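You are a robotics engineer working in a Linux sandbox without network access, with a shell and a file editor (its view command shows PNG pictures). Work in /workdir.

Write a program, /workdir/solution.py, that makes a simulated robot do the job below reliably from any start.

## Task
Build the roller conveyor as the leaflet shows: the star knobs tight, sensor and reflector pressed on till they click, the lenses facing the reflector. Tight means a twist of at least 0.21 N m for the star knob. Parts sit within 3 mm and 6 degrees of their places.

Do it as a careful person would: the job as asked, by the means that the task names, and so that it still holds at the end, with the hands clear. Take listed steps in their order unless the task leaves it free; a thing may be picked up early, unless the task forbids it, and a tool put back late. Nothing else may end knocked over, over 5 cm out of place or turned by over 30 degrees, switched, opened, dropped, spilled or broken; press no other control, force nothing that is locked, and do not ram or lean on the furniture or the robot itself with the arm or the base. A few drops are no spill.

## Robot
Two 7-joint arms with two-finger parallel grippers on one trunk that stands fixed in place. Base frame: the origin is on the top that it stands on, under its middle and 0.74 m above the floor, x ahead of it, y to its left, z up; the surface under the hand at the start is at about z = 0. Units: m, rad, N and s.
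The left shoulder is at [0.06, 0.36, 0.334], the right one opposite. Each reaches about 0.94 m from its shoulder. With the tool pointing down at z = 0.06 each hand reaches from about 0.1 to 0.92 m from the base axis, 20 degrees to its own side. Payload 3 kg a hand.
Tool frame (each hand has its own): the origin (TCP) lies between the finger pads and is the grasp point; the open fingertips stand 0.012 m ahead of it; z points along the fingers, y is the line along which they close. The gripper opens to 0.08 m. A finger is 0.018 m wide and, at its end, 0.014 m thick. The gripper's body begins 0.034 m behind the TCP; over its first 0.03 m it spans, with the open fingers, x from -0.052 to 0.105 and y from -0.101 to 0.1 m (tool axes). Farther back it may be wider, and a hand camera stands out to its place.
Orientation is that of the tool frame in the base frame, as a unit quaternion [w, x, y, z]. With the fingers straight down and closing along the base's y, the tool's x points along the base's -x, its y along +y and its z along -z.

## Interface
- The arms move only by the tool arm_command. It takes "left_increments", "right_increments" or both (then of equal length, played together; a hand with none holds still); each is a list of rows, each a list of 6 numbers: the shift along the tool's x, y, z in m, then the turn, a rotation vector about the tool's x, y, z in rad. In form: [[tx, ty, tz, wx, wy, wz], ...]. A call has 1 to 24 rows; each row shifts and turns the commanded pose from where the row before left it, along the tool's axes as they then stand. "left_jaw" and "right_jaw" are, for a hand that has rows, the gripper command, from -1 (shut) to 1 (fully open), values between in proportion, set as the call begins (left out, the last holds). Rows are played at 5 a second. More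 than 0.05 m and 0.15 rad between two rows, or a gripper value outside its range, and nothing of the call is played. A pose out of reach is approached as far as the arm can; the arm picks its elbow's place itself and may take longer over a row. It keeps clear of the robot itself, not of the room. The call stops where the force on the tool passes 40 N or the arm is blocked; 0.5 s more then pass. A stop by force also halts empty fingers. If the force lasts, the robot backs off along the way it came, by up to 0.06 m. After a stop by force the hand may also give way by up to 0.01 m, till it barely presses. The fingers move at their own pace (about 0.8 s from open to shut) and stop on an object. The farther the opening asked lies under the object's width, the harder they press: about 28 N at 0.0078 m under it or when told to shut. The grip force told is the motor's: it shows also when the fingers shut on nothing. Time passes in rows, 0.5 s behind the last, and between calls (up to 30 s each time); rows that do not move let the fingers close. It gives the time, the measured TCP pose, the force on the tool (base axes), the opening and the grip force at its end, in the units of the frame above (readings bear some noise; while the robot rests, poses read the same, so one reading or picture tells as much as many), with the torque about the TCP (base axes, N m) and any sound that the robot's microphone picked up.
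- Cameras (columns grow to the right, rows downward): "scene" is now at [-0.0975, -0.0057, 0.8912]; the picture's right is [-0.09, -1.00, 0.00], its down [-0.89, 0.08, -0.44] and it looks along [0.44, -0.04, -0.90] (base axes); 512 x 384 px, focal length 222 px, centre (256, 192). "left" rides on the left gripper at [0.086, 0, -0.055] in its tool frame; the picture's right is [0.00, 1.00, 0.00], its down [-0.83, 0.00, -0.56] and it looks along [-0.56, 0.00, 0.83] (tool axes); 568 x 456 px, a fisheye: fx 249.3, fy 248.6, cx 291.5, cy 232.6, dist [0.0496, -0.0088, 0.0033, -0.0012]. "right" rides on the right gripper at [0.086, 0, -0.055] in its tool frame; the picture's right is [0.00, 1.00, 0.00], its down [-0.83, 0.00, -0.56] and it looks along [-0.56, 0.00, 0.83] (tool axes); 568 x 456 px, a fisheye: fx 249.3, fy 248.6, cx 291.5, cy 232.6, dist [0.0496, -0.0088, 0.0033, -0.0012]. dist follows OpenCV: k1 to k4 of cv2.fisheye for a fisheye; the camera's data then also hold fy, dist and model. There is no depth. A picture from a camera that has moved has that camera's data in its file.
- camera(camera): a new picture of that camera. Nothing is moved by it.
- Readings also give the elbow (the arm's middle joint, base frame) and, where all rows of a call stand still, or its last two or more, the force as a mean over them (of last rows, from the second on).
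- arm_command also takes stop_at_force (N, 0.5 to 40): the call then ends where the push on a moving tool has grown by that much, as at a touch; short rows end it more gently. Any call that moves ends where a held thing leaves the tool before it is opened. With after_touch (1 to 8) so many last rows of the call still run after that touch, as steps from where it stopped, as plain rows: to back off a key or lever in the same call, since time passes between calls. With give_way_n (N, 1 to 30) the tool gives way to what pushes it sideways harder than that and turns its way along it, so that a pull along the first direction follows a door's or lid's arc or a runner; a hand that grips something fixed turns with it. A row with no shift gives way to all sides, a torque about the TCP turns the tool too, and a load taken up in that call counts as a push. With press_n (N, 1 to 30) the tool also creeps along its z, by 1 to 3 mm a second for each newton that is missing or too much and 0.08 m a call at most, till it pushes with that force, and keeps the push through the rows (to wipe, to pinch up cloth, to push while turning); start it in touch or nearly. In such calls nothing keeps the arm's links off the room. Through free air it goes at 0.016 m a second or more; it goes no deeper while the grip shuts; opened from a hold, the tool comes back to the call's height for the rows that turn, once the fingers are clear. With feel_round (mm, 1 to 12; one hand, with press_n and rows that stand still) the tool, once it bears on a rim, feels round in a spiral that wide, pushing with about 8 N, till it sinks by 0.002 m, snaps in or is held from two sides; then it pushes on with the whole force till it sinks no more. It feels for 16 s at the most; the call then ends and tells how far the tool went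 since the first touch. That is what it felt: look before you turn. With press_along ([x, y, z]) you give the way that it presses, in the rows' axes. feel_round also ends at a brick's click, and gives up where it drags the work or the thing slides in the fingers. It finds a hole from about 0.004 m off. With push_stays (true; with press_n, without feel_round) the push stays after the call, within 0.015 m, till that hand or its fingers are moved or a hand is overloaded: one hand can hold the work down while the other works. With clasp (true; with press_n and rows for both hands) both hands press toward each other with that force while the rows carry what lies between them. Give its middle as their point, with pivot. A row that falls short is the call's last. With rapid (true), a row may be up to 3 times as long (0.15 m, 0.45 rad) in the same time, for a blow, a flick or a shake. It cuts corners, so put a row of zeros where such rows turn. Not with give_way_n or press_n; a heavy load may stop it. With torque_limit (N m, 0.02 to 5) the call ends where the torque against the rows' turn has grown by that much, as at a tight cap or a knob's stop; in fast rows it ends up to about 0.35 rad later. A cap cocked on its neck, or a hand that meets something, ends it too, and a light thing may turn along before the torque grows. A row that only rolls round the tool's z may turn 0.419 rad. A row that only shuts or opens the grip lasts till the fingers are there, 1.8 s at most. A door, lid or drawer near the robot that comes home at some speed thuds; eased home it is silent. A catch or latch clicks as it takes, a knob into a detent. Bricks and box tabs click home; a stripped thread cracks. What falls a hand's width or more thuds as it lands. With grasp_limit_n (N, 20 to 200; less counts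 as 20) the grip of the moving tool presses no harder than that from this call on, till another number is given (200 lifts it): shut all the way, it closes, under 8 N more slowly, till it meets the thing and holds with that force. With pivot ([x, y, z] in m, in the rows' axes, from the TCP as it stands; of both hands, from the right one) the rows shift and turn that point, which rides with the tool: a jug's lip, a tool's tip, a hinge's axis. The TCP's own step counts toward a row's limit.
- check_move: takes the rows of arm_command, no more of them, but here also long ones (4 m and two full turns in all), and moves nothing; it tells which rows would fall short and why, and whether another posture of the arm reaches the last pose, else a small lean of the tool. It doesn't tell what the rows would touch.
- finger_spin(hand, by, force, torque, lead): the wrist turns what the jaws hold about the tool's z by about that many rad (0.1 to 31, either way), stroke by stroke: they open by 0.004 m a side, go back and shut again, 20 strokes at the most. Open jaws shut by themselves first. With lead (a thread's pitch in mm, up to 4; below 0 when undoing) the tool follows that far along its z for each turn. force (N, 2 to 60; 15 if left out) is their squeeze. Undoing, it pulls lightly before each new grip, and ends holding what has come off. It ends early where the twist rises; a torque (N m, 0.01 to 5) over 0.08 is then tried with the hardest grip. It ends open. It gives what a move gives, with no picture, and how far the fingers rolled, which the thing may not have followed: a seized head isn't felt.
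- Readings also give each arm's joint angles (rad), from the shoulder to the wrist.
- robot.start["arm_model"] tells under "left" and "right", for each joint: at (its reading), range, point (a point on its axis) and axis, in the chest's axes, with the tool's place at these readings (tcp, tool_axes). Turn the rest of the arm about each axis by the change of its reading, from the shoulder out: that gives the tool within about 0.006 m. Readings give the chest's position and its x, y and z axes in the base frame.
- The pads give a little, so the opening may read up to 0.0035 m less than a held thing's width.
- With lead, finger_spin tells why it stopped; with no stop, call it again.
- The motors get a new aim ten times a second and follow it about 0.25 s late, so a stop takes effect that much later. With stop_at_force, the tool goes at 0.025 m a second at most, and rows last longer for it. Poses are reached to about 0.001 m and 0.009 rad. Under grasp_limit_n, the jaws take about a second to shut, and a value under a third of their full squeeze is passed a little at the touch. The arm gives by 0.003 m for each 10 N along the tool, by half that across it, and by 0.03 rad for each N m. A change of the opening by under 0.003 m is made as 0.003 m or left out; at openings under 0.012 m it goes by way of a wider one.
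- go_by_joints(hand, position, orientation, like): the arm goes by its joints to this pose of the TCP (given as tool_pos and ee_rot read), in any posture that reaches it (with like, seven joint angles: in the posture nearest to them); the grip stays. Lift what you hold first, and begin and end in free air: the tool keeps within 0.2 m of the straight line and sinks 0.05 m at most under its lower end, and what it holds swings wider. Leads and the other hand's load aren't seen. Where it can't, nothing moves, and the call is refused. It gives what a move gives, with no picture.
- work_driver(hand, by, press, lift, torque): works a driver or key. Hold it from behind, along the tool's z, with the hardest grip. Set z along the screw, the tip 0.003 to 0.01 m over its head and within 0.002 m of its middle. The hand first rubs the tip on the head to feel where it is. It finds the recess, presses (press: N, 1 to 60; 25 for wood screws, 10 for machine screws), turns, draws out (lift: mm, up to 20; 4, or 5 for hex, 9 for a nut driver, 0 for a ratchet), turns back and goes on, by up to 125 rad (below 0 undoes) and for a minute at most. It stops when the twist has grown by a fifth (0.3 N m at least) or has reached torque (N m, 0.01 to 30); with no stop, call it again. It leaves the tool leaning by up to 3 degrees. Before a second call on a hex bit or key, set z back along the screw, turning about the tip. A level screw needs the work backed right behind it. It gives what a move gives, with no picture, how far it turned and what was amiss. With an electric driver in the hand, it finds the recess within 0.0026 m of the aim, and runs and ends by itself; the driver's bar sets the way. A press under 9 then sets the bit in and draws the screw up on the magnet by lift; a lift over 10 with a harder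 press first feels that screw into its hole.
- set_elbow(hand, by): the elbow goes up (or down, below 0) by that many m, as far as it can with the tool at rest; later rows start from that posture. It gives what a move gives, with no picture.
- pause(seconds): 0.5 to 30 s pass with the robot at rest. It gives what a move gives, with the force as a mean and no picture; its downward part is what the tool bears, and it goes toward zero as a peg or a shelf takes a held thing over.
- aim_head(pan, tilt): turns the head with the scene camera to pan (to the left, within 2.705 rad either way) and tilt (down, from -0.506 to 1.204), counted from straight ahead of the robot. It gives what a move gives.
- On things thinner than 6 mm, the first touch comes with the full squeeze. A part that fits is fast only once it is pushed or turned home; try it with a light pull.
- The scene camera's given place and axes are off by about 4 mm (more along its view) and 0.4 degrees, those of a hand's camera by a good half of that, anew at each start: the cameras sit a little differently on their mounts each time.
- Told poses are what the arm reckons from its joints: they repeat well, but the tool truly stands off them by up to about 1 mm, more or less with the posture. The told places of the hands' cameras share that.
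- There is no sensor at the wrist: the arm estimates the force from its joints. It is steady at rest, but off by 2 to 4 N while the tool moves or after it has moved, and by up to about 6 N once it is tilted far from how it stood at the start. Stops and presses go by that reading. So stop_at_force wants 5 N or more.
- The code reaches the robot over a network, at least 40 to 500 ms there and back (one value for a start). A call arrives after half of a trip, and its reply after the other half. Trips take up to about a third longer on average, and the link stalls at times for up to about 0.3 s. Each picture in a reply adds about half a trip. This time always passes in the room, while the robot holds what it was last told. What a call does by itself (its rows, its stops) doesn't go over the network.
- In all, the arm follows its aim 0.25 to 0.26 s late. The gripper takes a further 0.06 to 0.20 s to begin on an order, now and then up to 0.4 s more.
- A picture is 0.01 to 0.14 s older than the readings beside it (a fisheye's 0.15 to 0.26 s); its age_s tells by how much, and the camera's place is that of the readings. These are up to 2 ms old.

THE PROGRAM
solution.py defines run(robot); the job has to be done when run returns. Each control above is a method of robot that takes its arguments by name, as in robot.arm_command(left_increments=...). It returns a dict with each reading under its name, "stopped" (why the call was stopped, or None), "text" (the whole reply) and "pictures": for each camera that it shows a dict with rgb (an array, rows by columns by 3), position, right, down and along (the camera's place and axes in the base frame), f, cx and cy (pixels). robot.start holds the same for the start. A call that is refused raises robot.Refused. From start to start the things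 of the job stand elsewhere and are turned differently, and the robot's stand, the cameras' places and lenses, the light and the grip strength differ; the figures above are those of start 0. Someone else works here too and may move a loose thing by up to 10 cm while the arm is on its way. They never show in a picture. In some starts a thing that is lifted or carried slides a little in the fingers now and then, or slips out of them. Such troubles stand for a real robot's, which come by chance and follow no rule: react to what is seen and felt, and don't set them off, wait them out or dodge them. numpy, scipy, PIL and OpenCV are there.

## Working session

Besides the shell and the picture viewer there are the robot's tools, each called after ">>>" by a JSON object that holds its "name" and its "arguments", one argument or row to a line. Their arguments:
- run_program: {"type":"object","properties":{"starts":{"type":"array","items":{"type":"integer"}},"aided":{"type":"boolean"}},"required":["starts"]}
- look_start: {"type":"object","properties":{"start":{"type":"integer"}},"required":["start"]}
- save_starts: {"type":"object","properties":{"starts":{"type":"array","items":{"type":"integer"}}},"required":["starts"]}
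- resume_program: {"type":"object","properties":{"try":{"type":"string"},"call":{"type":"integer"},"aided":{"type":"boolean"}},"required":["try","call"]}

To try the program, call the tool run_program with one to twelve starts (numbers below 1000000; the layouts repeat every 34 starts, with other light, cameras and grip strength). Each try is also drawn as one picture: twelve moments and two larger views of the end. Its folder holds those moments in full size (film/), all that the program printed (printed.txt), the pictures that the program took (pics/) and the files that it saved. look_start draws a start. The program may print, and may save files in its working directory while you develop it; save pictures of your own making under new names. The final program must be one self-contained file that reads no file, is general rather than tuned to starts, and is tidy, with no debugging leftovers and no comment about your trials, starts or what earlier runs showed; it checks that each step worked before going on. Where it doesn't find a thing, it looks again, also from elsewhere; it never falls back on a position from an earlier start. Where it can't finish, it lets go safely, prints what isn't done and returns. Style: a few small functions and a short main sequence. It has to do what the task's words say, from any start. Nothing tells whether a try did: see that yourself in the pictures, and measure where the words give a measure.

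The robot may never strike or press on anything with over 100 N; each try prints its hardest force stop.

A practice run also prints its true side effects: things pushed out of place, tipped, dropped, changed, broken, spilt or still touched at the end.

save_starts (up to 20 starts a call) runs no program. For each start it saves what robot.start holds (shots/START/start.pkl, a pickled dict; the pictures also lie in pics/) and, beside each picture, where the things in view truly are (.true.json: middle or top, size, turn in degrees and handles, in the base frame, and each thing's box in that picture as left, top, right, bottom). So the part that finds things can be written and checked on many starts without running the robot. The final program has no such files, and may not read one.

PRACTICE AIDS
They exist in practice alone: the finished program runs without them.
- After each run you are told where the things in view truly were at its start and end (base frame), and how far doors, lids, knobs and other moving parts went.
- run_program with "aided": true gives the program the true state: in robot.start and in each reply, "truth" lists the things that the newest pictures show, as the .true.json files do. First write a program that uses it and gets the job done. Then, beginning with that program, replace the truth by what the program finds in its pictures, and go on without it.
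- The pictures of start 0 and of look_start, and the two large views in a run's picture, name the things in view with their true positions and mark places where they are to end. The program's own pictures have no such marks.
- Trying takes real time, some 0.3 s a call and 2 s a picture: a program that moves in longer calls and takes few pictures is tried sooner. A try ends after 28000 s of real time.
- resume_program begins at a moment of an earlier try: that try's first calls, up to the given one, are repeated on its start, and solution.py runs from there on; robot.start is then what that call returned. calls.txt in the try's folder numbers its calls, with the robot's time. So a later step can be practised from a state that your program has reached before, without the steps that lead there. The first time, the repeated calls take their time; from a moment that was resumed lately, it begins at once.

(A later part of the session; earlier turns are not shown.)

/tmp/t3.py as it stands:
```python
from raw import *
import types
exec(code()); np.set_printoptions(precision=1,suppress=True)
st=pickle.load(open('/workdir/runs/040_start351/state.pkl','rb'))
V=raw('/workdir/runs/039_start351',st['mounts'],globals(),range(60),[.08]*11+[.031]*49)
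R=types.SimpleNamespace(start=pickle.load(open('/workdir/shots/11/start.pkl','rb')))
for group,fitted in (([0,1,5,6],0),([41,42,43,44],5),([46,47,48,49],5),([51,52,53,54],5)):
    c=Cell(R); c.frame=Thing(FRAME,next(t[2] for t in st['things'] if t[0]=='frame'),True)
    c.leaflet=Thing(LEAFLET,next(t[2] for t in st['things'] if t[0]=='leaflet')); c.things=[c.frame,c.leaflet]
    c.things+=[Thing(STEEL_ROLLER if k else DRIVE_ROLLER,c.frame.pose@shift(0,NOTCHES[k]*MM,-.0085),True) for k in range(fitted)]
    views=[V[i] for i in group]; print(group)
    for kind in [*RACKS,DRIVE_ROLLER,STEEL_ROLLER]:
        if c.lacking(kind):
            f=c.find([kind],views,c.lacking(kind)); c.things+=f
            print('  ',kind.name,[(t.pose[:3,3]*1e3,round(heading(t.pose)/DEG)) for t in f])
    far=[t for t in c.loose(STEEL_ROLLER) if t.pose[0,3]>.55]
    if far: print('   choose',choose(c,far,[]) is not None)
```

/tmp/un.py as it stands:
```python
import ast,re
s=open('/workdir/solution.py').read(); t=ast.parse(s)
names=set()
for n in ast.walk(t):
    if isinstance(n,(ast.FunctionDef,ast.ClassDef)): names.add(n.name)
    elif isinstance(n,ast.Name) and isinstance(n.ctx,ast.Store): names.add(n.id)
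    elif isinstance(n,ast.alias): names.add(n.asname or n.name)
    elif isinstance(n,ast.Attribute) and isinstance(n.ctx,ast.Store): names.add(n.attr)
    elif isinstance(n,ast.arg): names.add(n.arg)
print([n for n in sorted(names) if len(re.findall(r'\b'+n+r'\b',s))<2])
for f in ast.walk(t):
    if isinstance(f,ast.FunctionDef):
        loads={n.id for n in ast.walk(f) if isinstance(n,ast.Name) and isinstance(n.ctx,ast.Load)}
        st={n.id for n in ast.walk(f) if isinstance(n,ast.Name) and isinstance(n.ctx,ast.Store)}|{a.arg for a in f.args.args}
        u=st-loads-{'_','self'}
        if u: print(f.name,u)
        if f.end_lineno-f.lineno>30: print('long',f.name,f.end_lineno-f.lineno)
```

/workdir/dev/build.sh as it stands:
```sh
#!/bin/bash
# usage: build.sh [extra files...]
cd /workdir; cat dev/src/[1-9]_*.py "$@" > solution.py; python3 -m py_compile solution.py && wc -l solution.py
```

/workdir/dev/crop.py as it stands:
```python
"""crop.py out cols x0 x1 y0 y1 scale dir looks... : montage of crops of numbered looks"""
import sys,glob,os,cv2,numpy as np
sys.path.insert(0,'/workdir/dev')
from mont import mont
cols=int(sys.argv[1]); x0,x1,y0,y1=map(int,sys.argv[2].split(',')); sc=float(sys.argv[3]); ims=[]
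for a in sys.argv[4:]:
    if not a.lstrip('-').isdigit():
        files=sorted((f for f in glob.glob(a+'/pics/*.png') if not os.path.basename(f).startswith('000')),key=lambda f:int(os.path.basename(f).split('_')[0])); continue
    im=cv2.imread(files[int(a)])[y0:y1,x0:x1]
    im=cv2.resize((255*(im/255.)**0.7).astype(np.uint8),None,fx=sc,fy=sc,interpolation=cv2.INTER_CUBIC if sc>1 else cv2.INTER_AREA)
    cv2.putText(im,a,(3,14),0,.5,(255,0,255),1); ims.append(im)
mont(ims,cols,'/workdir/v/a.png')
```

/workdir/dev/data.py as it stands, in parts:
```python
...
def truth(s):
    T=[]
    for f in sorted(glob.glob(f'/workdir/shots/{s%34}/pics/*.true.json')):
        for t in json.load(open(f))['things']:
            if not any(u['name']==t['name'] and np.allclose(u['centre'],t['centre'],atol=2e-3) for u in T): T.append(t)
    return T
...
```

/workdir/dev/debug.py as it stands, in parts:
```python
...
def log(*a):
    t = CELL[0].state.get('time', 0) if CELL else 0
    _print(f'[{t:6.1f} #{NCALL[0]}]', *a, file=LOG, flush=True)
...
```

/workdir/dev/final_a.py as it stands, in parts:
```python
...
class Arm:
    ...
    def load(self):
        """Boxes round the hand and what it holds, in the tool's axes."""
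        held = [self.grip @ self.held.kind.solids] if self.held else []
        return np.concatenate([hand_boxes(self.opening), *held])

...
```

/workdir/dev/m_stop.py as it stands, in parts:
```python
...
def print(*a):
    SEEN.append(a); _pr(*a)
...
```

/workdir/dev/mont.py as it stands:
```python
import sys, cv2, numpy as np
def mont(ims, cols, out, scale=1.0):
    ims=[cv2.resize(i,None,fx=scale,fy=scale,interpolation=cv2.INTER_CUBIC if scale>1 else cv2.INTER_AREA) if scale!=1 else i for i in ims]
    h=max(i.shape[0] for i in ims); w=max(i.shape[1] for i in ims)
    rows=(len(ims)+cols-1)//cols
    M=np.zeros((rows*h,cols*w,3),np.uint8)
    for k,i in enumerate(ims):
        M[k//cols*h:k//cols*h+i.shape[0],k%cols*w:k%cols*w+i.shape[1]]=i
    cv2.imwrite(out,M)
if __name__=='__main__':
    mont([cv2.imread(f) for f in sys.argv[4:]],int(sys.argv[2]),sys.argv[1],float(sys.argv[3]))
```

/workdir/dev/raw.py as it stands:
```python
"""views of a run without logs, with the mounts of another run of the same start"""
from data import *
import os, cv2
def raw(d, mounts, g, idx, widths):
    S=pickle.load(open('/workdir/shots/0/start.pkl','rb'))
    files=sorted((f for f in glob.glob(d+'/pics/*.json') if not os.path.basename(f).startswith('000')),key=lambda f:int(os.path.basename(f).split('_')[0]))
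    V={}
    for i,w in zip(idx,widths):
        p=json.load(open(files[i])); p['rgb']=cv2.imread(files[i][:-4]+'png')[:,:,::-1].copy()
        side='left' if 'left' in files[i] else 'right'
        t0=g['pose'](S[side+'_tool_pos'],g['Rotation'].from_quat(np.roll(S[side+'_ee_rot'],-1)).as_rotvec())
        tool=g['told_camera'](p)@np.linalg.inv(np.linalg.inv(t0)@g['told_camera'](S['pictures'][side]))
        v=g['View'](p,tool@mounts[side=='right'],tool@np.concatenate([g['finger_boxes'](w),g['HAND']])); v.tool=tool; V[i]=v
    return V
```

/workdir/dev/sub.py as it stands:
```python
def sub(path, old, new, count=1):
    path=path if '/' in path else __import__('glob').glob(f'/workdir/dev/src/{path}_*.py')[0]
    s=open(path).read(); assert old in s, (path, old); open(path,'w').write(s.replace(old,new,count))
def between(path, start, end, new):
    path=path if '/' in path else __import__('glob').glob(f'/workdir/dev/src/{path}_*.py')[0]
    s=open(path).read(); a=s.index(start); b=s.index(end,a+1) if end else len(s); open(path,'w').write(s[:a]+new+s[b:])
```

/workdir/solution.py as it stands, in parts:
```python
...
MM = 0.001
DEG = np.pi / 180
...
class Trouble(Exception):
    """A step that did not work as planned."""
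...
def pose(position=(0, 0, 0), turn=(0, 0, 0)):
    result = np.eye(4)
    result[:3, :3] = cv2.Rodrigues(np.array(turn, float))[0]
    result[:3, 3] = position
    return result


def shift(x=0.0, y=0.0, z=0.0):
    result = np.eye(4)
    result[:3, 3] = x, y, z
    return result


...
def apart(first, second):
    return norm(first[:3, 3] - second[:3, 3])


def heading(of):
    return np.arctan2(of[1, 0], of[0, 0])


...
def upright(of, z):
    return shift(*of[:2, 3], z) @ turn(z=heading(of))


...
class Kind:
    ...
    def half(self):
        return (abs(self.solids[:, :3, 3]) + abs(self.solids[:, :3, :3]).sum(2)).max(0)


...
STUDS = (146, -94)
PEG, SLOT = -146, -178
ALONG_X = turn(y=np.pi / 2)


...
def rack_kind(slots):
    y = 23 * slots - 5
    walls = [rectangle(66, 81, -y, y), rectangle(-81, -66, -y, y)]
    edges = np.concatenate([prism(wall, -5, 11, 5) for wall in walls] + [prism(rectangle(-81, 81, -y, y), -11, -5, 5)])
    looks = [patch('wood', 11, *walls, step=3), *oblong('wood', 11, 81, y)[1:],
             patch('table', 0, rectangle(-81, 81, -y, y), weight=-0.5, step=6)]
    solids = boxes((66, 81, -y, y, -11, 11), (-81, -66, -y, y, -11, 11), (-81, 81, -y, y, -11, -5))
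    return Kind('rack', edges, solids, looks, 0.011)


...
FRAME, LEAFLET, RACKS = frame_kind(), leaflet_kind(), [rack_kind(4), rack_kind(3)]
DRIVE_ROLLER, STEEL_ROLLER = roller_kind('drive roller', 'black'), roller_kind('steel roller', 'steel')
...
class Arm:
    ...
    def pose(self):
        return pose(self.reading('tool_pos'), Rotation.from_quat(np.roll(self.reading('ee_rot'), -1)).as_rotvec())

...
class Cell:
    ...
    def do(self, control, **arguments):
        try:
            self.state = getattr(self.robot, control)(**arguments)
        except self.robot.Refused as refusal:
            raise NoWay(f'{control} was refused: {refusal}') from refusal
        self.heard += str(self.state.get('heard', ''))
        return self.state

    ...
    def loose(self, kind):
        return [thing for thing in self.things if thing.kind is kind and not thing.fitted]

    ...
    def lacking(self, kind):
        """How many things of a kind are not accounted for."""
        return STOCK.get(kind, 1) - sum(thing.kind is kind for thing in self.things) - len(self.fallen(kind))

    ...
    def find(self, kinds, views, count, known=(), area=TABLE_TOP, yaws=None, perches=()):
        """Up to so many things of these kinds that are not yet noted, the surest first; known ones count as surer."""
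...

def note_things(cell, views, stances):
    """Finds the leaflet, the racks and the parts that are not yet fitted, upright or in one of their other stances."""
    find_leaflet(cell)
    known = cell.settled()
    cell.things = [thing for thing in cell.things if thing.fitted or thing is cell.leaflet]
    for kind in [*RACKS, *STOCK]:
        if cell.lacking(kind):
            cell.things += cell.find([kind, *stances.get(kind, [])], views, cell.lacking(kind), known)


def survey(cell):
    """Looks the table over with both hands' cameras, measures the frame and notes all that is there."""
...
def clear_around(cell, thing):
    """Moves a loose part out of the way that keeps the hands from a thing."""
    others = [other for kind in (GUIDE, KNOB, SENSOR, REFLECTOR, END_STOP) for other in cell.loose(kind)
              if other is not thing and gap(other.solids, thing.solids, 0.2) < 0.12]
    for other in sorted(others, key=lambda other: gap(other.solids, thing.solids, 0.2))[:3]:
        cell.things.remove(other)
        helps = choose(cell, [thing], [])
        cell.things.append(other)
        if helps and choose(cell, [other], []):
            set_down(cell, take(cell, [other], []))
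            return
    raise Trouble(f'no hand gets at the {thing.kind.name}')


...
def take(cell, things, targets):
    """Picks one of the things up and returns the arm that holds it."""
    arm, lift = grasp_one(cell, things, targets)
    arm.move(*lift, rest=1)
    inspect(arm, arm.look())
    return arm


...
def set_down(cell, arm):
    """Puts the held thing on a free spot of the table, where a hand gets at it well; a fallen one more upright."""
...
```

View /workdir/v/a.png

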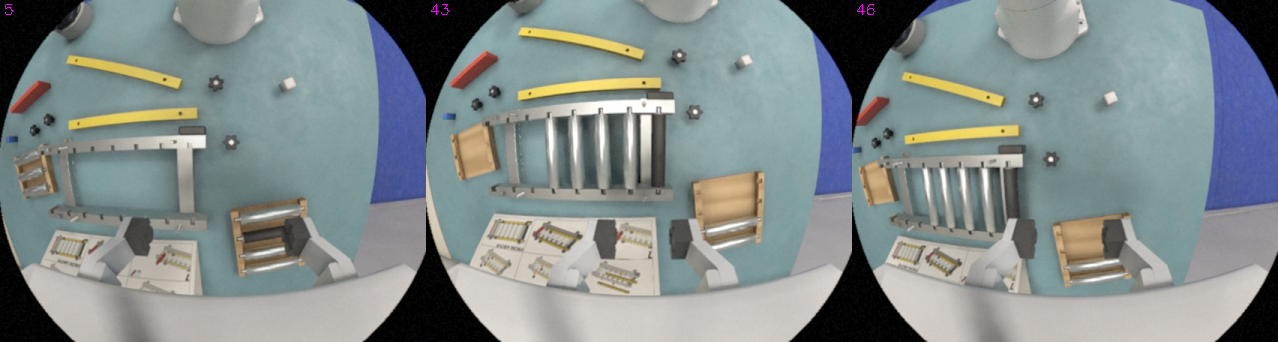

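```bash
cd /workdir; cat > /tmp/t4.py <<'E'
from data import *
import re
ES,ER=[],[]
for f in sorted(glob.glob('/workdir/runs/0[234]*/log.txt')):
    if int(f.split('/')[-2][:3])<29: continue
    s=int(f.split('start')[1].split('/')[0]); L=[l for l in open(f) if ' find ' in l and '[0, 1, 5, 6]' in l]
    def items(l): return [np.array(re.findall(r'-?[\d.]+',m),float) for m in re.findall(r"'([^']*)'",l)]
    racks=[items(l) for l in L if 'find rack' in l]
    if len(racks)<2: continue
    T=np.array([t['centre'] for t in truth(s) if 'roller' in t['name'] and 'holder' not in t['name']])*1e3
    if not all(racks): print(f,'no rack'); continue
    slots=np.array([r[0][:2]+46*(k-(n-1)/2)*np.array([-np.sin(np.radians(r[0][5])),np.cos(np.radians(r[0][5]))]) for r,n in zip(racks,(4,3)) for k in range(n)])
    found=np.array([i[:2] for l in L if 'roller' in l for i in items(l)])
    es=np.linalg.norm(T[:,None,:2]-slots,axis=2).min(1); er=np.linalg.norm(T[:,None,:2]-found,axis=2).min(1)
    ES.append(es.max()); ER.append(er.max())
    if es.max()>5 or er.max()>8: print(f.split('/')[-2],es.round(1),er.round(1))
print(len(ES),np.percentile(ES,[50,90,100]).round(1),np.percentile(ER,[50,90,100]).round(1))
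E
PYTHONPATH=dev:$PYTHONPATH python3 /tmp/t4.py | tail -20
```

```text
88 [1.2 2.  3. ] [2.9 4.4 6.8]
```

```bash
cd /workdir; cat > /tmp/e4.py <<'E'
from sub import *
sub('5','''def note_things(cell, views, stances):''','''def align_with_slots(cell, rack):
    """Notes the rollers of a rack at its slots, which show better from afar than they do."""
    count = round(2 * rack.kind.half[1] / RACK_PITCH)
    for roller, k in product(cell.loose(DRIVE_ROLLER) + cell.loose(STEEL_ROLLER), range(count)):
        slot = upright(rack.pose, roller.kind.height) @ shift(y=RACK_PITCH * (k - (count - 1) / 2))
        if apart(roller.pose, slot) < 0.015 and abs(roller.pose[:3, 0] @ slot[:3, 0]) > np.cos(10 * DEG):
            roller.pose = slot


def note_things(cell, views, stances):''')
sub('5','''            cell.things += cell.find([kind, *stances.get(kind, [])], views, cell.lacking(kind), known)
''','''            cell.things += cell.find([kind, *stances.get(kind, [])], views, cell.lacking(kind), known)
    for rack in [thing for thing in cell.things if thing.kind in RACKS]:
        align_with_slots(cell, rack)
''')
sub('2','''PEG, SLOT = -146, -178
''','''PEG, SLOT = -146, -178
RACK_PITCH = 0.046
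''')
sub('2',"    y = 23 * slots - 5\n","    y = slots * RACK_PITCH / MM / 2 - 5\n")
sub('6','''            set_down(cell, take(cell, [other], []))
            return
    raise Trouble(f'no hand gets at the {thing.kind.name}')''','''            set_down(cell, take(cell, [other], []))
            return
    thing.unsure = True
    raise Trouble(f'no hand gets at the {thing.kind.name}')''')
E
PYTHONPATH=dev:$PYTHONPATH python3 /tmp/e4.py
python3 - <<'E'
s=open('/tmp/t3.py').read().replace("    far=[","    for rack in [t for t in c.things if t.kind in RACKS]: align_with_slots(c,rack)\n    print('   snapped',[(t.pose[:3,3]*1e3,round(heading(t.pose)/DEG)) for t in c.loose(STEEL_ROLLER)])\n    far=[").replace("            print('  ',kind.name","            0 and print('  ',kind.name")
open('/tmp/t3.py','w').write(s+"print([k.half for k in RACKS],[len(k.edges) for k in RACKS])\n")
E
PYTHONPATH=dev:$PYTHONPATH python3 /tmp/t3.py | sed 's/array//g'; python3 -c "print(4*0.046/0.001/2-5, 3*0.046/0.001/2-5)"; dev/build.sh; python3 /tmp/un.py; awk 'length>120' solution.py; cp solution.py dev/final_b.py; md5sum solution.py
```

```text
[0, 1, 5, 6]
   snapped [(([568.4, 480.3,  20. ]), 98), (([477.4, 466.9,  20. ]), 98), (([ 438. , -142.1,   20. ]), 100), (([ 347.4, -157.7,   20. ]), 100), (([ 392.7, -149.9,   20. ]), 100), (([613.9, 486.9,  20. ]), 98)]
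   choose True
[41, 42, 43, 44]
   snapped [(([569. , 480.6,  20. ]), 98), (([614.5, 487.3,  20. ]), 98)]
   choose True
[46, 47, 48, 49]
   snapped [(([568.7, 480. ,  20. ]), 98), (([614.2, 486.7,  20. ]), 98)]
   choose True
[51, 52, 53, 54]
   snapped [(([568.7, 480.4,  20. ]), 98), (([614.2, 487.1,  20. ]), 98)]
   choose True
[([0.1, 0.1, 0. ]), ([0.1, 0.1, 0. ])] [600, 492]
87.0 64.0
1847 solution.py
[]
long choose 33
6aad2ed02afc8a2081c2ff0e053f6cb0  solution.py
```

>>> {"name": "run_program", "arguments": {
  "starts": [386,387,388,389,390,391,392,393,394,395,396,397]
}}

```text
start 386: the program ran to its end; ended at 1290 s after 696 calls; force stops 0; side effects: none; picture: runs/043_start386/film.png
truly, at the start (base frame, m): drive roller middle [0.409, 0.238, 0.02], turned -76.0 degrees; steel roller middle [0.364, 0.226, 0.02], turned -76.0 degrees; steel roller middle [0.454, 0.249, 0.02], turned -76.0 degrees; steel roller middle [0.498, 0.261, 0.02], turned -76.0 degrees; steel roller middle [0.482, -0.39, 0.02], turned -98.0 degrees; steel roller middle [0.528, -0.396, 0.02], turned -98.0 degrees; steel roller middle [0.573, -0.403, 0.02], turned -98.0 degrees; side guide middle [0.177, -0.031, 0.008], turned -77.0 degrees; side guide middle [0.248, -0.028, 0.008], turned -90.0 degrees; end stop middle [0.21, -0.308, 0.023], turned -18.0 degrees; star knob middle [0.266, 0.254, 0.012], turned -106.0 degrees; star knob middle [0.305, -0.267, 0.012], turned -64.0 degrees; star knob middle [0.241, 0.173, 0.012], turned -118.0 degrees; star knob middle [0.314, -0.328, 0.012], turned -92.0 degrees; light sensor middle [0.398, -0.294, 0.018], turned -112.0 degrees; reflector middle [0.172, 0.207, 0.018], turned -124.0 degrees
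truly, at the end (base frame, m): drive roller middle [0.408, 0.113, 0.052], turned 0.0 degrees; steel roller middle [0.407, 0.065, 0.052], turned 0.0 degrees; steel roller middle [0.406, 0.017, 0.052], turned 180.0 degrees; steel roller middle [0.407, -0.031, 0.052], turned 0.0 degrees; steel roller middle [0.407, -0.079, 0.052], turned 180.0 degrees; steel roller middle [0.407, -0.127, 0.052], turned 180.0 degrees; steel roller middle [0.407, -0.175, 0.052], turned 0.0 degrees; side guide middle [0.331, -0.032, 0.068], turned 90.0 degrees; side guide middle [0.483, -0.031, 0.068], turned 90.0 degrees; end stop middle [0.407, -0.235, 0.059], turned 90.0 degrees; star knob middle [0.331, 0.089, 0.087], turned -148.0 degrees; star knob middle [0.331, -0.151, 0.087], turned -106.0 degrees; star knob middle [0.483, 0.089, 0.087], turned -160.0 degrees; star knob middle [0.483, -0.151, 0.087], turned 26.0 degrees; light sensor middle [0.483, -0.203, 0.078], turned -90.0 degrees; reflector middle [0.331, -0.203, 0.078], turned -91.0 degrees
far side guide: the side guide is no longer where it was

start 387: the program ran to its end; ended at 1170 s after 657 calls; force stops 0; side effects: none; picture: runs/043_start387/film.png
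truly, at the start (base frame, m): drive roller middle [0.459, 0.384, 0.02], turned -82.0 degrees; steel roller middle [0.413, 0.378, 0.02], turned -82.0 degrees; steel roller middle [0.504, 0.39, 0.02], turned -82.0 degrees; steel roller middle [0.55, 0.396, 0.02], turned -82.0 degrees; steel roller middle [0.471, -0.308, 0.02], turned -78.0 degrees; steel roller middle [0.516, -0.299, 0.02], turned -78.0 degrees; steel roller middle [0.561, -0.289, 0.02], turned -78.0 degrees; side guide middle [0.194, 0.051, 0.008], turned -92.0 degrees; side guide middle [0.27, 0.073, 0.008], turned -96.0 degrees; end stop middle [0.133, -0.124, 0.023], turned 16.0 degrees; star knob middle [0.354, 0.322, 0.012], turned -93.0 degrees; star knob middle [0.245, -0.118, 0.012], turned -104.0 degrees; star knob middle [0.238, 0.273, 0.012], turned -112.0 degrees; star knob middle [0.242, -0.248, 0.012], turned -100.0 degrees; light sensor middle [0.287, -0.356, 0.018], turned -102.0 degrees; reflector middle [0.25, 0.409, 0.018], turned -108.0 degrees
truly, at the end (base frame, m): drive roller middle [0.407, 0.213, 0.052], turned -180.0 degrees; steel roller middle [0.407, 0.165, 0.052], turned 180.0 degrees; steel roller middle [0.407, 0.117, 0.052], turned 0.0 degrees; steel roller middle [0.408, 0.069, 0.052], turned 0.0 degrees; steel roller middle [0.408, 0.022, 0.052], turned 0.0 degrees; steel roller middle [0.408, -0.026, 0.052], turned -180.0 degrees; steel roller middle [0.407, -0.075, 0.052], turned -180.0 degrees; side guide middle [0.483, 0.069, 0.068], turned 90.0 degrees; side guide middle [0.331, 0.07, 0.068], turned 90.0 degrees; end stop middle [0.408, -0.135, 0.059], turned -90.0 degrees; star knob middle [0.331, -0.051, 0.087], turned -93.0 degrees; star knob middle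 [0.483, 0.189, 0.087], turned -167.0 degrees; star knob middle [0.331, 0.189, 0.087], turned 25.0 degrees; star knob middle [0.483, -0.051, 0.087], turned -29.0 degrees; light sensor middle [0.483, -0.103, 0.078], turned -90.0 degrees; reflector middle [0.331, -0.103, 0.078], turned -90.0 degrees

start 388: the program ran to its end; ended at 1516 s after 800 calls; force stops 0; side effects: none; picture: runs/043_start388/film.png
truly, at the start (base frame, m): drive roller middle [0.486, 0.396, 0.02], turned -73.0 degrees; steel roller middle [0.442, 0.382, 0.02], turned -73.0 degrees; steel roller middle [0.53, 0.409, 0.02], turned -73.0 degrees; steel roller middle [0.574, 0.422, 0.02], turned -73.0 degrees; steel roller middle [0.439, -0.255, 0.02], turned -73.0 degrees; steel roller middle [0.483, -0.242, 0.02], turned -73.0 degrees; steel roller middle [0.527, -0.229, 0.02], turned -73.0 degrees; side guide middle [0.214, 0.056, 0.008], turned -86.0 degrees; side guide middle [0.272, 0.035, 0.008], turned -93.0 degrees; end stop middle [0.156, -0.132, 0.023], turned -2.0 degrees; star knob middle [0.401, 0.262, 0.012], turned -94.0 degrees; star knob middle [0.359, -0.176, 0.012], turned -116.0 degrees; star knob middle [0.327, 0.323, 0.012], turned -90.0 degrees; star knob middle [0.237, -0.157, 0.012], turned -65.0 degrees; light sensor middle [0.313, -0.29, 0.018], turned -124.0 degrees; reflector middle [0.346, 0.426, 0.018], turned -127.0 degrees
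truly, at the end (base frame, m): drive roller middle [0.407, 0.213, 0.052], turned 180.0 degrees; steel roller middle [0.407, 0.165, 0.052], turned 180.0 degrees; steel roller middle [0.407, 0.117, 0.052], turned 0.0 degrees; steel roller middle [0.408, 0.069, 0.052], turned -180.0 degrees; steel roller middle [0.407, -0.026, 0.052], turned 180.0 degrees; steel roller middle [0.408, 0.021, 0.052], turned -180.0 degrees; steel roller middle [0.408, -0.075, 0.052], turned 180.0 degrees; side guide middle [0.483, 0.069, 0.068], turned -90.0 degrees; side guide middle [0.331, 0.069, 0.068], turned 90.0 degrees; end stop middle [0.407, -0.135, 0.059], turned -90.0 degrees; star knob middle [0.483, -0.051, 0.087], turned -30.0 degrees; star knob middle [0.331, 0.189, 0.087], turned 86.0 degrees; star knob middle [0.331, -0.051, 0.087], turned -34.0 degrees; star knob middle [0.483, 0.189, 0.087], turned -93.0 degrees; light sensor middle [0.483, -0.103, 0.078], turned -90.0 degrees; reflector middle [0.331, -0.103, 0.078], turned -90.0 degrees
far side guide: the side guide does not go in
light sensor: the left hand was held up: stopped in row 4 (left hand): the held thing left the tool; the commanded pose is now the measured one

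start 389: the program ran to its end; ended at 1119 s after 659 calls; force stops 0; side effects: none; picture: runs/043_start389/film.png
truly, at the start (base frame, m): drive roller middle [0.395, 0.332, 0.02], turned -90.0 degrees; steel roller middle [0.349, 0.332, 0.02], turned -90.0 degrees; steel roller middle [0.441, 0.332, 0.02], turned -90.0 degrees; steel roller middle [0.487, 0.333, 0.02], turned -90.0 degrees; steel roller middle [0.371, -0.297, 0.02], turned -68.0 degrees; steel roller middle [0.414, -0.28, 0.02], turned -68.0 degrees; steel roller middle [0.457, -0.263, 0.02], turned -68.0 degrees; side guide middle [0.164, 0.034, 0.008], turned -96.0 degrees; side guide middle [0.243, 0.053, 0.008], turned -98.0 degrees; end stop middle [0.242, -0.228, 0.023], turned 0.0 degrees; star knob middle [0.229, 0.253, 0.012], turned -85.0 degrees; star knob middle [0.286, -0.172, 0.012], turned -84.0 degrees; star knob middle [0.285, 0.296, 0.012], turned -102.0 degrees; star knob middle [0.195, -0.23, 0.012], turned -80.0 degrees; light sensor middle [0.283, -0.343, 0.018], turned -86.0 degrees; reflector middle [0.297, 0.382, 0.018], turned -91.0 degrees
truly, at the end (base frame, m): drive roller middle [0.407, 0.214, 0.052], turned 180.0 degrees; steel roller middle [0.407, -0.075, 0.052], turned -180.0 degrees; steel roller middle [0.407, 0.165, 0.052], turned -180.0 degrees; steel roller middle [0.407, 0.117, 0.052], turned 0.0 degrees; steel roller middle [0.408, -0.027, 0.052], turned 0.0 degrees; steel roller middle [0.408, 0.022, 0.052], turned -180.0 degrees; steel roller middle [0.408, 0.069, 0.052], turned 0.0 degrees; side guide middle [0.332, 0.07, 0.068], turned -90.0 degrees; side guide middle [0.482, 0.069, 0.068], turned -90.0 degrees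; end stop middle [0.406, -0.135, 0.059], turned 90.0 degrees; star knob middle [0.483, -0.051, 0.087], turned 135.0 degrees; star knob middle [0.483, 0.189, 0.087], turned 21.0 degrees; star knob middle [0.331, 0.189, 0.087], turned 156.0 degrees; star knob middle [0.331, -0.051, 0.087], turned 15.0 degrees; light sensor middle [0.483, -0.103, 0.078], turned -90.0 degrees; reflector middle [0.331, -0.103, 0.078], turned -90.0 degrees

start 390: the program ran to its end; ended at 1291 s after 709 calls; force stops 0; side effects: none; picture: runs/043_start390/film.png
truly, at the start (base frame, m): drive roller middle [0.491, 0.413, 0.02], turned -112.0 degrees; steel roller middle [0.448, 0.43, 0.02], turned -112.0 degrees; steel roller middle [0.534, 0.396, 0.02], turned -112.0 degrees; steel roller middle [0.576, 0.379, 0.02], turned -112.0 degrees; steel roller middle [0.487, -0.287, 0.02], turned -95.0 degrees; steel roller middle [0.533, -0.291, 0.02], turned -95.0 degrees; steel roller middle [0.579, -0.295, 0.02], turned -95.0 degrees; side guide middle [0.165, 0.055, 0.008], turned -103.0 degrees; side guide middle [0.238, 0.092, 0.008], turned -90.0 degrees; end stop middle [0.231, -0.269, 0.023], turned 15.0 degrees; star knob middle [0.238, 0.315, 0.012], turned -99.0 degrees; star knob middle [0.381, -0.177, 0.012], turned -84.0 degrees; star knob middle [0.347, 0.324, 0.012], turned -115.0 degrees; star knob middle [0.2, -0.132, 0.012], turned -64.0 degrees; light sensor middle [0.396, -0.29, 0.018], turned -81.0 degrees; reflector middle [0.26, 0.406, 0.018], turned -72.0 degrees
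truly, at the end (base frame, m): drive roller middle [0.408, 0.213, 0.052], turned 180.0 degrees; steel roller middle [0.407, 0.165, 0.052], turned -180.0 degrees; steel roller middle [0.407, 0.117, 0.052], turned 0.0 degrees; steel roller middle [0.407, 0.07, 0.052], turned 180.0 degrees; steel roller middle [0.407, 0.021, 0.052], turned 0.0 degrees; steel roller middle [0.408, -0.027, 0.052], turned -180.0 degrees; steel roller middle [0.407, -0.075, 0.052], turned 0.0 degrees; side guide middle [0.483, 0.068, 0.068], turned 90.0 degrees; side guide middle [0.331, 0.069, 0.068], turned 90.0 degrees; end stop middle [0.408, -0.135, 0.059], turned 90.0 degrees; star knob middle [0.483, -0.051, 0.087], turned 89.0 degrees; star knob middle [0.331, 0.189, 0.087], turned 144.0 degrees; star knob middle [0.331, -0.051, 0.087], turned -35.0 degrees; star knob middle [0.483, 0.189, 0.087], turned 88.0 degrees; light sensor middle [0.483, -0.103, 0.078], turned -90.0 degrees; reflector middle [0.331, -0.103, 0.078], turned -90.0 degrees
star knob 4: the star knob is no longer where it was

start 391: the program ran to its end; ended at 1161 s after 727 calls; force stops 0; side effects: none; picture: runs/043_start391/film.png
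truly, at the start (base frame, m): drive roller middle [0.42, 0.267, 0.02], turned -71.0 degrees; steel roller middle [0.377, 0.252, 0.02], turned -71.0 degrees; steel roller middle [0.464, 0.282, 0.02], turned -71.0 degrees; steel roller middle [0.507, 0.297, 0.02], turned -71.0 degrees; steel roller middle [0.405, -0.41, 0.02], turned -103.0 degrees; steel roller middle [0.45, -0.421, 0.02], turned -103.0 degrees; steel roller middle [0.495, -0.431, 0.02], turned -103.0 degrees; side guide middle [0.223, 0.057, 0.008], turned -89.0 degrees; side guide middle [0.284, -0.073, 0.008], turned -86.0 degrees; end stop middle [0.192, -0.299, 0.023], turned -20.0 degrees; star knob middle [0.264, 0.248, 0.012], turned -88.0 degrees; star knob middle [0.312, -0.276, 0.012], turned -107.0 degrees; star knob middle [0.292, 0.184, 0.012], turned -77.0 degrees; star knob middle [0.334, -0.338, 0.012], turned -102.0 degrees; light sensor middle [0.279, -0.422, 0.018], turned -91.0 degrees; reflector middle [0.188, 0.246, 0.018], turned -124.0 degrees
truly, at the end (base frame, m): drive roller middle [0.407, 0.113, 0.052], turned 0.0 degrees; steel roller middle [0.407, 0.065, 0.052], turned 180.0 degrees; steel roller middle [0.408, 0.017, 0.052], turned 0.0 degrees; steel roller middle [0.407, -0.031, 0.052], turned 180.0 degrees; steel roller middle [0.407, -0.175, 0.052], turned 0.0 degrees; steel roller middle [0.407, -0.079, 0.052], turned 180.0 degrees; steel roller middle [0.407, -0.127, 0.052], turned -180.0 degrees; side guide middle [0.33, -0.031, 0.068], turned -90.0 degrees; side guide middle [0.483, -0.032, 0.068], turned -90.0 degrees; end stop middle [0.407, -0.235, 0.059], turned 90.0 degrees; star knob middle [0.483, 0.089, 0.087], turned 140.0 degrees; star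 knob middle [0.331, -0.151, 0.087], turned 140.0 degrees; star knob middle [0.331, 0.089, 0.087], turned -93.0 degrees; star knob middle [0.483, -0.151, 0.087], turned -44.0 degrees; light sensor middle [0.483, -0.203, 0.078], turned -90.0 degrees; reflector middle [0.331, -0.203, 0.078], turned -90.0 degrees
steel roller 5: the right hand was held up: stopped in row 4 (right hand): the held thing left the tool; the commanded pose is now the measured one

start 392: the program ran to its end; ended at 1379 s after 679 calls; force stops 0; side effects: none; picture: runs/043_start392/film.png
truly, at the start (base frame, m): drive roller middle [0.455, 0.398, 0.02], turned -120.0 degrees; steel roller middle [0.415, 0.42, 0.02], turned -120.0 degrees; steel roller middle [0.495, 0.375, 0.02], turned -120.0 degrees; steel roller middle [0.535, 0.352, 0.02], turned -120.0 degrees; steel roller middle [0.437, -0.294, 0.02], turned -100.0 degrees; steel roller middle [0.483, -0.302, 0.02], turned -100.0 degrees; steel roller middle [0.528, -0.311, 0.02], turned -100.0 degrees; side guide middle [0.184, 0.11, 0.008], turned -82.0 degrees; side guide middle [0.257, 0.033, 0.008], turned -94.0 degrees; end stop middle [0.213, -0.269, 0.023], turned 8.0 degrees; star knob middle [0.286, 0.351, 0.012], turned -81.0 degrees; star knob middle [0.148, -0.084, 0.012], turned -116.0 degrees; star knob middle [0.286, 0.248, 0.012], turned -104.0 degrees; star knob middle [0.285, -0.263, 0.012], turned -105.0 degrees; light sensor middle [0.364, -0.353, 0.018], turned -70.0 degrees; reflector middle [0.239, 0.423, 0.018], turned -118.0 degrees
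truly, at the end (base frame, m): drive roller middle [0.407, 0.213, 0.052], turned -180.0 degrees; steel roller middle [0.407, 0.165, 0.052], turned 180.0 degrees; steel roller middle [0.407, 0.069, 0.052], turned -180.0 degrees; steel roller middle [0.407, 0.117, 0.052], turned 0.0 degrees; steel roller middle [0.408, 0.021, 0.052], turned -180.0 degrees; steel roller middle [0.407, -0.027, 0.052], turned 0.0 degrees; steel roller middle [0.408, -0.075, 0.052], turned 0.0 degrees; side guide middle [0.483, 0.069, 0.068], turned -90.0 degrees; side guide middle [0.332, 0.069, 0.068], turned -90.0 degrees; end stop middle [0.407, -0.135, 0.059], turned 90.0 degrees; star knob middle [0.331, 0.189, 0.087], turned -93.0 degrees; star knob middle [0.483, 0.189, 0.087], turned 81.0 degrees; star knob middle [0.331, -0.051, 0.087], turned 21.0 degrees; star knob middle [0.483, -0.051, 0.087], turned -97.0 degrees; light sensor middle [0.483, -0.103, 0.078], turned -90.0 degrees; reflector middle [0.331, -0.103, 0.078], turned -90.0 degrees
near side guide: the side guide is no longer where it was

start 393: the program ran to its end; ended at 1187 s after 707 calls; force stops 0; side effects: none; picture: runs/043_start393/film.png
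truly, at the start (base frame, m): drive roller middle [0.496, 0.389, 0.02], turned -106.0 degrees; steel roller middle [0.452, 0.402, 0.02], turned -106.0 degrees; steel roller middle [0.54, 0.377, 0.02], turned -106.0 degrees; steel roller middle [0.584, 0.364, 0.02], turned -106.0 degrees; steel roller middle [0.417, -0.298, 0.02], turned -55.0 degrees; steel roller middle [0.454, -0.271, 0.02], turned -55.0 degrees; steel roller middle [0.492, -0.244, 0.02], turned -55.0 degrees; side guide middle [0.168, 0.094, 0.008], turned -93.0 degrees; side guide middle [0.269, 0.028, 0.008], turned -90.0 degrees; end stop middle [0.207, -0.196, 0.023], turned 16.0 degrees; star knob middle [0.305, 0.317, 0.012], turned -108.0 degrees; star knob middle [0.308, -0.184, 0.012], turned -107.0 degrees; star knob middle [0.225, 0.244, 0.012], turned -67.0 degrees; star knob middle [0.284, -0.241, 0.012], turned -87.0 degrees; light sensor middle [0.325, -0.298, 0.018], turned -117.0 degrees; reflector middle [0.376, 0.335, 0.018], turned -69.0 degrees
truly, at the end (base frame, m): drive roller middle [0.407, 0.213, 0.052], turned 180.0 degrees; steel roller middle [0.407, 0.165, 0.052], turned 180.0 degrees; steel roller middle [0.407, 0.117, 0.052], turned 0.0 degrees; steel roller middle [0.407, 0.069, 0.052], turned -180.0 degrees; steel roller middle [0.408, -0.075, 0.052], turned -180.0 degrees; steel roller middle [0.408, -0.027, 0.052], turned -180.0 degrees; steel roller middle [0.407, 0.021, 0.052], turned -180.0 degrees; side guide middle [0.483, 0.069, 0.068], turned 90.0 degrees; side guide middle [0.331, 0.068, 0.068], turned 90.0 degrees; end stop middle [0.407, -0.135, 0.059], turned -90.0 degrees; star knob middle [0.331, 0.189, 0.087], turned 87.0 degrees; star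 knob middle [0.331, -0.051, 0.087], turned 149.0 degrees; star knob middle [0.483, 0.189, 0.087], turned 148.0 degrees; star knob middle [0.483, -0.051, 0.087], turned -163.0 degrees; light sensor middle [0.483, -0.103, 0.078], turned -90.0 degrees; reflector middle [0.331, -0.103, 0.078], turned -90.0 degrees
steel roller 5: the right hand was held up: stopped in row 3 (right hand): the held thing left the tool; the commanded pose is now the measured one

start 394: the program ran to its end; ended at 979 s after 546 calls; force stops 0; side effects: none; picture: runs/043_start394/film.png
truly, at the start (base frame, m): drive roller middle [0.478, 0.375, 0.02], turned -63.0 degrees; steel roller middle [0.437, 0.354, 0.02], turned -63.0 degrees; steel roller middle [0.519, 0.395, 0.02], turned -63.0 degrees; steel roller middle [0.56, 0.416, 0.02], turned -63.0 degrees; steel roller middle [0.402, -0.3, 0.02], turned -124.0 degrees; steel roller middle [0.44, -0.326, 0.02], turned -124.0 degrees; steel roller middle [0.478, -0.351, 0.02], turned -124.0 degrees; side guide middle [0.195, 0.076, 0.008], turned -79.0 degrees; side guide middle [0.271, 0.02, 0.008], turned -87.0 degrees; end stop middle [0.21, -0.203, 0.023], turned 10.0 degrees; star knob middle [0.227, 0.313, 0.012], turned -77.0 degrees; star knob middle [0.307, -0.165, 0.012], turned -88.0 degrees; star knob middle [0.305, 0.29, 0.012], turned -121.0 degrees; star knob middle [0.291, -0.234, 0.012], turned -100.0 degrees; light sensor middle [0.296, -0.34, 0.018], turned -65.0 degrees; reflector middle [0.259, 0.362, 0.018], turned -73.0 degrees
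truly, at the end (base frame, m): drive roller middle [0.407, 0.213, 0.052], turned 180.0 degrees; steel roller middle [0.407, 0.165, 0.052], turned 0.0 degrees; steel roller middle [0.407, 0.117, 0.052], turned 0.0 degrees; steel roller middle [0.406, 0.069, 0.052], turned -180.0 degrees; steel roller middle [0.408, -0.075, 0.052], turned 0.0 degrees; steel roller middle [0.408, 0.021, 0.052], turned 0.0 degrees; steel roller middle [0.407, -0.027, 0.052], turned 0.0 degrees; side guide middle [0.175, 0.076, 0.01], turned -77.0 degrees; side guide middle [0.271, 0.02, 0.008], turned -87.0 degrees; end stop middle [0.21, -0.203, 0.023], turned 10.0 degrees; star knob middle [0.227, 0.313, 0.012], turned -77.0 degrees; star knob middle [0.307, -0.165, 0.012], turned -88.0 degrees; star knob middle [0.305, 0.29, 0.012], turned -121.0 degrees; star knob middle [0.291, -0.234, 0.012], turned -100.0 degrees; light sensor middle [0.296, -0.34, 0.018], turned -65.0 degrees; reflector middle [0.259, 0.362, 0.018], turned -73.0 degrees
far side guide: the right hand was held up: stopped in row 4 (right hand): the held thing left the tool; the commanded pose is now the measured one
far side guide: the fingers missed the side guide
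far side guide: the fingers missed the side guide
far side guide: the fingers missed the side guide
far side guide: the fingers missed the side guide
far side guide: the fingers missed the side guide
far side guide: no hand gets at the side guide
Stopped: gave up on the far side guide. Not done: far side guide, near side guide, star knob 1, star knob 2, star knob 3, star knob 4, light sensor, reflector, end stop.

start 395: the program ran to its end; ended at 1364 s after 822 calls; force stops 0; side effects: none; picture: runs/043_start395/film.png
truly, at the start (base frame, m): drive roller middle [0.421, 0.411, 0.02], turned -123.0 degrees; steel roller middle [0.383, 0.436, 0.02], turned -123.0 degrees; steel roller middle [0.46, 0.386, 0.02], turned -123.0 degrees; steel roller middle [0.498, 0.361, 0.02], turned -123.0 degrees; steel roller middle [0.374, -0.316, 0.02], turned -87.0 degrees; steel roller middle [0.42, -0.314, 0.02], turned -87.0 degrees; steel roller middle [0.466, -0.311, 0.02], turned -87.0 degrees; side guide middle [0.185, 0.089, 0.008], turned -93.0 degrees; side guide middle [0.261, 0.028, 0.008], turned -90.0 degrees; end stop middle [0.097, -0.161, 0.023], turned 36.0 degrees; star knob middle [0.21, 0.292, 0.012], turned -117.0 degrees; star knob middle [0.267, -0.184, 0.012], turned -66.0 degrees; star knob middle [0.27, 0.216, 0.012], turned -95.0 degrees; star knob middle [0.362, -0.164, 0.012], turned -116.0 degrees; light sensor middle [0.175, -0.292, 0.018], turned -88.0 degrees; reflector middle [0.272, 0.297, 0.018], turned -98.0 degrees
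truly, at the end (base frame, m): drive roller middle [0.408, 0.213, 0.052], turned 0.0 degrees; steel roller middle [0.408, 0.165, 0.052], turned 180.0 degrees; steel roller middle [0.408, 0.069, 0.052], turned -180.0 degrees; steel roller middle [0.407, 0.117, 0.052], turned 180.0 degrees; steel roller middle [0.407, -0.075, 0.052], turned 0.0 degrees; steel roller middle [0.408, 0.022, 0.052], turned 0.0 degrees; steel roller middle [0.407, -0.026, 0.052], turned 0.0 degrees; side guide middle [0.482, 0.07, 0.068], turned 90.0 degrees; side guide middle [0.331, 0.069, 0.068], turned -90.0 degrees; end stop middle [0.407, -0.135, 0.059], turned 90.0 degrees; star knob middle [0.331, -0.051, 0.087], turned 10.0 degrees; star knob middle [0.483, 0.189, 0.087], turned 80.0 degrees; star knob middle [0.483, -0.051, 0.087], turned -100.0 degrees; star knob middle [0.331, 0.189, 0.087], turned 93.0 degrees; light sensor middle [0.483, -0.103, 0.078], turned -90.0 degrees; reflector middle [0.331, -0.103, 0.078], turned -90.0 degrees
star knob 3: the star knob is no longer where it was

start 396: the program ran to its end; ended at 1401 s after 744 calls; force stops 0; side effects: none; picture: runs/043_start396/film.png
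truly, at the start (base frame, m): drive roller middle [0.478, 0.406, 0.02], turned -106.0 degrees; steel roller middle [0.434, 0.418, 0.02], turned -106.0 degrees; steel roller middle [0.522, 0.393, 0.02], turned -106.0 degrees; steel roller middle [0.566, 0.38, 0.02], turned -106.0 degrees; steel roller middle [0.406, -0.272, 0.02], turned -51.0 degrees; steel roller middle [0.442, -0.244, 0.02], turned -51.0 degrees; steel roller middle [0.477, -0.215, 0.02], turned -51.0 degrees; side guide middle [0.179, 0.069, 0.008], turned -79.0 degrees; side guide middle [0.275, 0.044, 0.008], turned -92.0 degrees; end stop middle [0.216, -0.237, 0.023], turned -20.0 degrees; star knob middle [0.276, 0.331, 0.012], turned -90.0 degrees; star knob middle [0.306, -0.177, 0.012], turned -117.0 degrees; star knob middle [0.341, 0.296, 0.012], turned -67.0 degrees; star knob middle [0.288, -0.26, 0.012], turned -92.0 degrees; light sensor middle [0.312, -0.347, 0.018], turned -102.0 degrees; reflector middle [0.228, 0.327, 0.018], turned -75.0 degrees
truly, at the end (base frame, m): drive roller middle [0.407, 0.213, 0.052], turned 0.0 degrees; steel roller middle [0.408, 0.165, 0.052], turned 0.0 degrees; steel roller middle [0.408, 0.117, 0.052], turned -180.0 degrees; steel roller middle [0.408, 0.069, 0.052], turned -180.0 degrees; steel roller middle [0.408, -0.075, 0.052], turned -180.0 degrees; steel roller middle [0.407, -0.027, 0.052], turned -180.0 degrees; steel roller middle [0.407, 0.022, 0.052], turned -180.0 degrees; side guide middle [0.483, 0.07, 0.068], turned 90.0 degrees; side guide middle [0.331, 0.068, 0.068], turned -90.0 degrees; end stop middle [0.407, -0.135, 0.059], turned 90.0 degrees; star knob middle [0.331, 0.189, 0.087], turned 86.0 degrees; star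 knob middle [0.483, -0.051, 0.087], turned 147.0 degrees; star knob middle [0.331, -0.051, 0.087], turned 126.0 degrees; star knob middle [0.483, 0.189, 0.087], turned 79.0 degrees; light sensor middle [0.483, -0.103, 0.078], turned -90.0 degrees; reflector middle [0.331, -0.103, 0.078], turned -89.0 degrees
star knob 1: the star knob does not go in

start 397: the program ran to its end; ended at 1216 s after 689 calls; force stops 0; side effects: none; picture: runs/043_start397/film.png
truly, at the start (base frame, m): drive roller middle [0.426, 0.397, 0.02], turned -93.0 degrees; steel roller middle [0.38, 0.399, 0.02], turned -93.0 degrees; steel roller middle [0.472, 0.394, 0.02], turned -93.0 degrees; steel roller middle [0.518, 0.391, 0.02], turned -93.0 degrees; steel roller middle [0.378, -0.308, 0.02], turned -60.0 degrees; steel roller middle [0.418, -0.285, 0.02], turned -60.0 degrees; steel roller middle [0.458, -0.262, 0.02], turned -60.0 degrees; side guide middle [0.199, 0.096, 0.008], turned -89.0 degrees; side guide middle [0.258, 0.069, 0.008], turned -83.0 degrees; end stop middle [0.229, -0.196, 0.023], turned -17.0 degrees; star knob middle [0.29, 0.336, 0.012], turned -95.0 degrees; star knob middle [0.406, -0.039, 0.012], turned -108.0 degrees; star knob middle [0.336, 0.26, 0.012], turned -117.0 degrees; star knob middle [0.29, -0.238, 0.012], turned -100.0 degrees; light sensor middle [0.181, -0.298, 0.018], turned -84.0 degrees; reflector middle [0.307, 0.455, 0.018], turned -79.0 degrees
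truly, at the end (base frame, m): drive roller middle [0.407, 0.213, 0.052], turned -180.0 degrees; steel roller middle [0.407, 0.165, 0.052], turned 180.0 degrees; steel roller middle [0.408, 0.117, 0.052], turned 180.0 degrees; steel roller middle [0.407, 0.069, 0.052], turned -180.0 degrees; steel roller middle [0.407, -0.075, 0.052], turned 0.0 degrees; steel roller middle [0.407, -0.026, 0.052], turned 0.0 degrees; steel roller middle [0.407, 0.021, 0.052], turned 0.0 degrees; side guide middle [0.484, 0.069, 0.068], turned -90.0 degrees; side guide middle [0.33, 0.069, 0.068], turned -90.0 degrees; end stop middle [0.407, -0.135, 0.059], turned 90.0 degrees; star knob middle [0.331, 0.189, 0.087], turned 145.0 degrees; star knob middle [0.483, 0.189, 0.087], turned 16.0 degrees; star knob middle [0.331, -0.051, 0.087], turned -157.0 degrees; star knob middle [0.483, -0.051, 0.087], turned -157.0 degrees; light sensor middle [0.483, -0.103, 0.078], turned -91.0 degrees; reflector middle [0.331, -0.103, 0.078], turned -89.0 degrees
```

```bash
cd /workdir; cp -r dev/src dev/src_bak13
cat > dev/cams.py <<'E'
import sys,glob,os,json
d='/workdir/runs/'+sys.argv[1]; a,b=map(float,sys.argv[2:4])
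L=[l.split() for l in open(d+'/calls.txt')]
files=sorted((f for f in glob.glob(d+'/pics/*.json') if not os.path.basename(f).startswith('000')),key=lambda f:int(os.path.basename(f).split('_')[0]))
i=0; last=0
for l in L:
    t=float(l[1])
    if a<=t<=b:
        if l[3]=='camera': print(f'\n#{l[0]} {t:.0f}s pic{i}',os.path.basename(files[i]).split('_')[1][0],*[round(x*1000) for x in json.load(open(files[i]))['position']],end=':')
        elif l[3]!='check_move' and len(sys.argv)>4: print(f' {l[3][0]}{t-last:.1f}',end='')
    i+=l[3]=='camera'; last=t
print()
E
python3 dev/cams.py 043_start394 285 400 | tr '\n' ' '; echo; python3 dev/cams.py 043_start396 400 600 1 | grep -v "^$" | cut -c1-110 | head -24
```

```text
 #203 290s pic54 r 176 175 137: #205 293s pic55 r 176 175 95: #215 306s pic56 r 383 -349 363: #218 309s pic57 r 422 -29 323: #223 319s pic58 l 383 290 364: #226 322s pic59 l 423 -30 324: #229 325s pic60 l 400 42 402: #233 360s pic61 l 163 77 117: #244 375s pic62 r 100 160 117: #250 383s pic63 r 74 -35 157: #253 387s pic64 r 400 44 402: 
 a1.4 g6.0 a2.2 a1.6 g4.0 a2.6
#245 418s pic68 l 215 -215 133: a2.5
#247 420s pic69 l 215 -215 101: a2.1 a1.2 a1.6
#251 426s pic70 l 216 -215 125: a1.9 g2.6 a2.1
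#257 434s pic71 l 397 189 178: a1.7
#259 436s pic72 l 397 189 166: a1.8 a5.1 a1.2
#263 444s pic73 l 397 188 175: a1.5
#265 446s pic74 l 398 188 167: a1.7 a5.1 a1.2
#269 454s pic75 l 397 189 175: a1.6
#271 456s pic76 l 399 188 167: a1.7 a8.0 a1.2 a2.5 a2.8 a1.0 a2.6 a1.7 a1.5 a1.1 a1.3 a1.4 g2.6 a2.0
#289 491s pic77 l 382 290 363: a3.2
#292 495s pic78 l 422 -30 324: a5.6 a1.0 a3.8
#298 507s pic79 r 381 -349 364: a3.2
#301 510s pic80 r 422 -29 324: a3.2
#304 514s pic81 r 400 45 401: a5.5 g2.0 a1.8
#310 552s pic82 l 368 508 122: a2.8
#313 555s pic83 l 306 589 122: a2.0 g3.8 a1.8
#319 564s pic84 l 306 426 122: a5.3 a1.8 g4.7 a1.7
#326 579s pic85 l 466 509 135: a2.6
#328 582s pic86 l 466 507 102: a2.1 a1.4 a1.6
#332 587s pic87 l 466 507 125: a1.9 g5.6 a1.4
#338 598s pic88 l 397 189 179: a1.6
#340 600s pic89 l 398 188 167:
```

```bash
cd /workdir; python3 dev/crop.py 4 190,390,190,370 1.6 runs/043_start396 70 72 74 76 86 87 88 89; cp v/a.png v/b.png; python3 dev/crop.py 3 0,568,0,456 0.75 runs/043_start394 61 62 63
```

```text
(no output)
```

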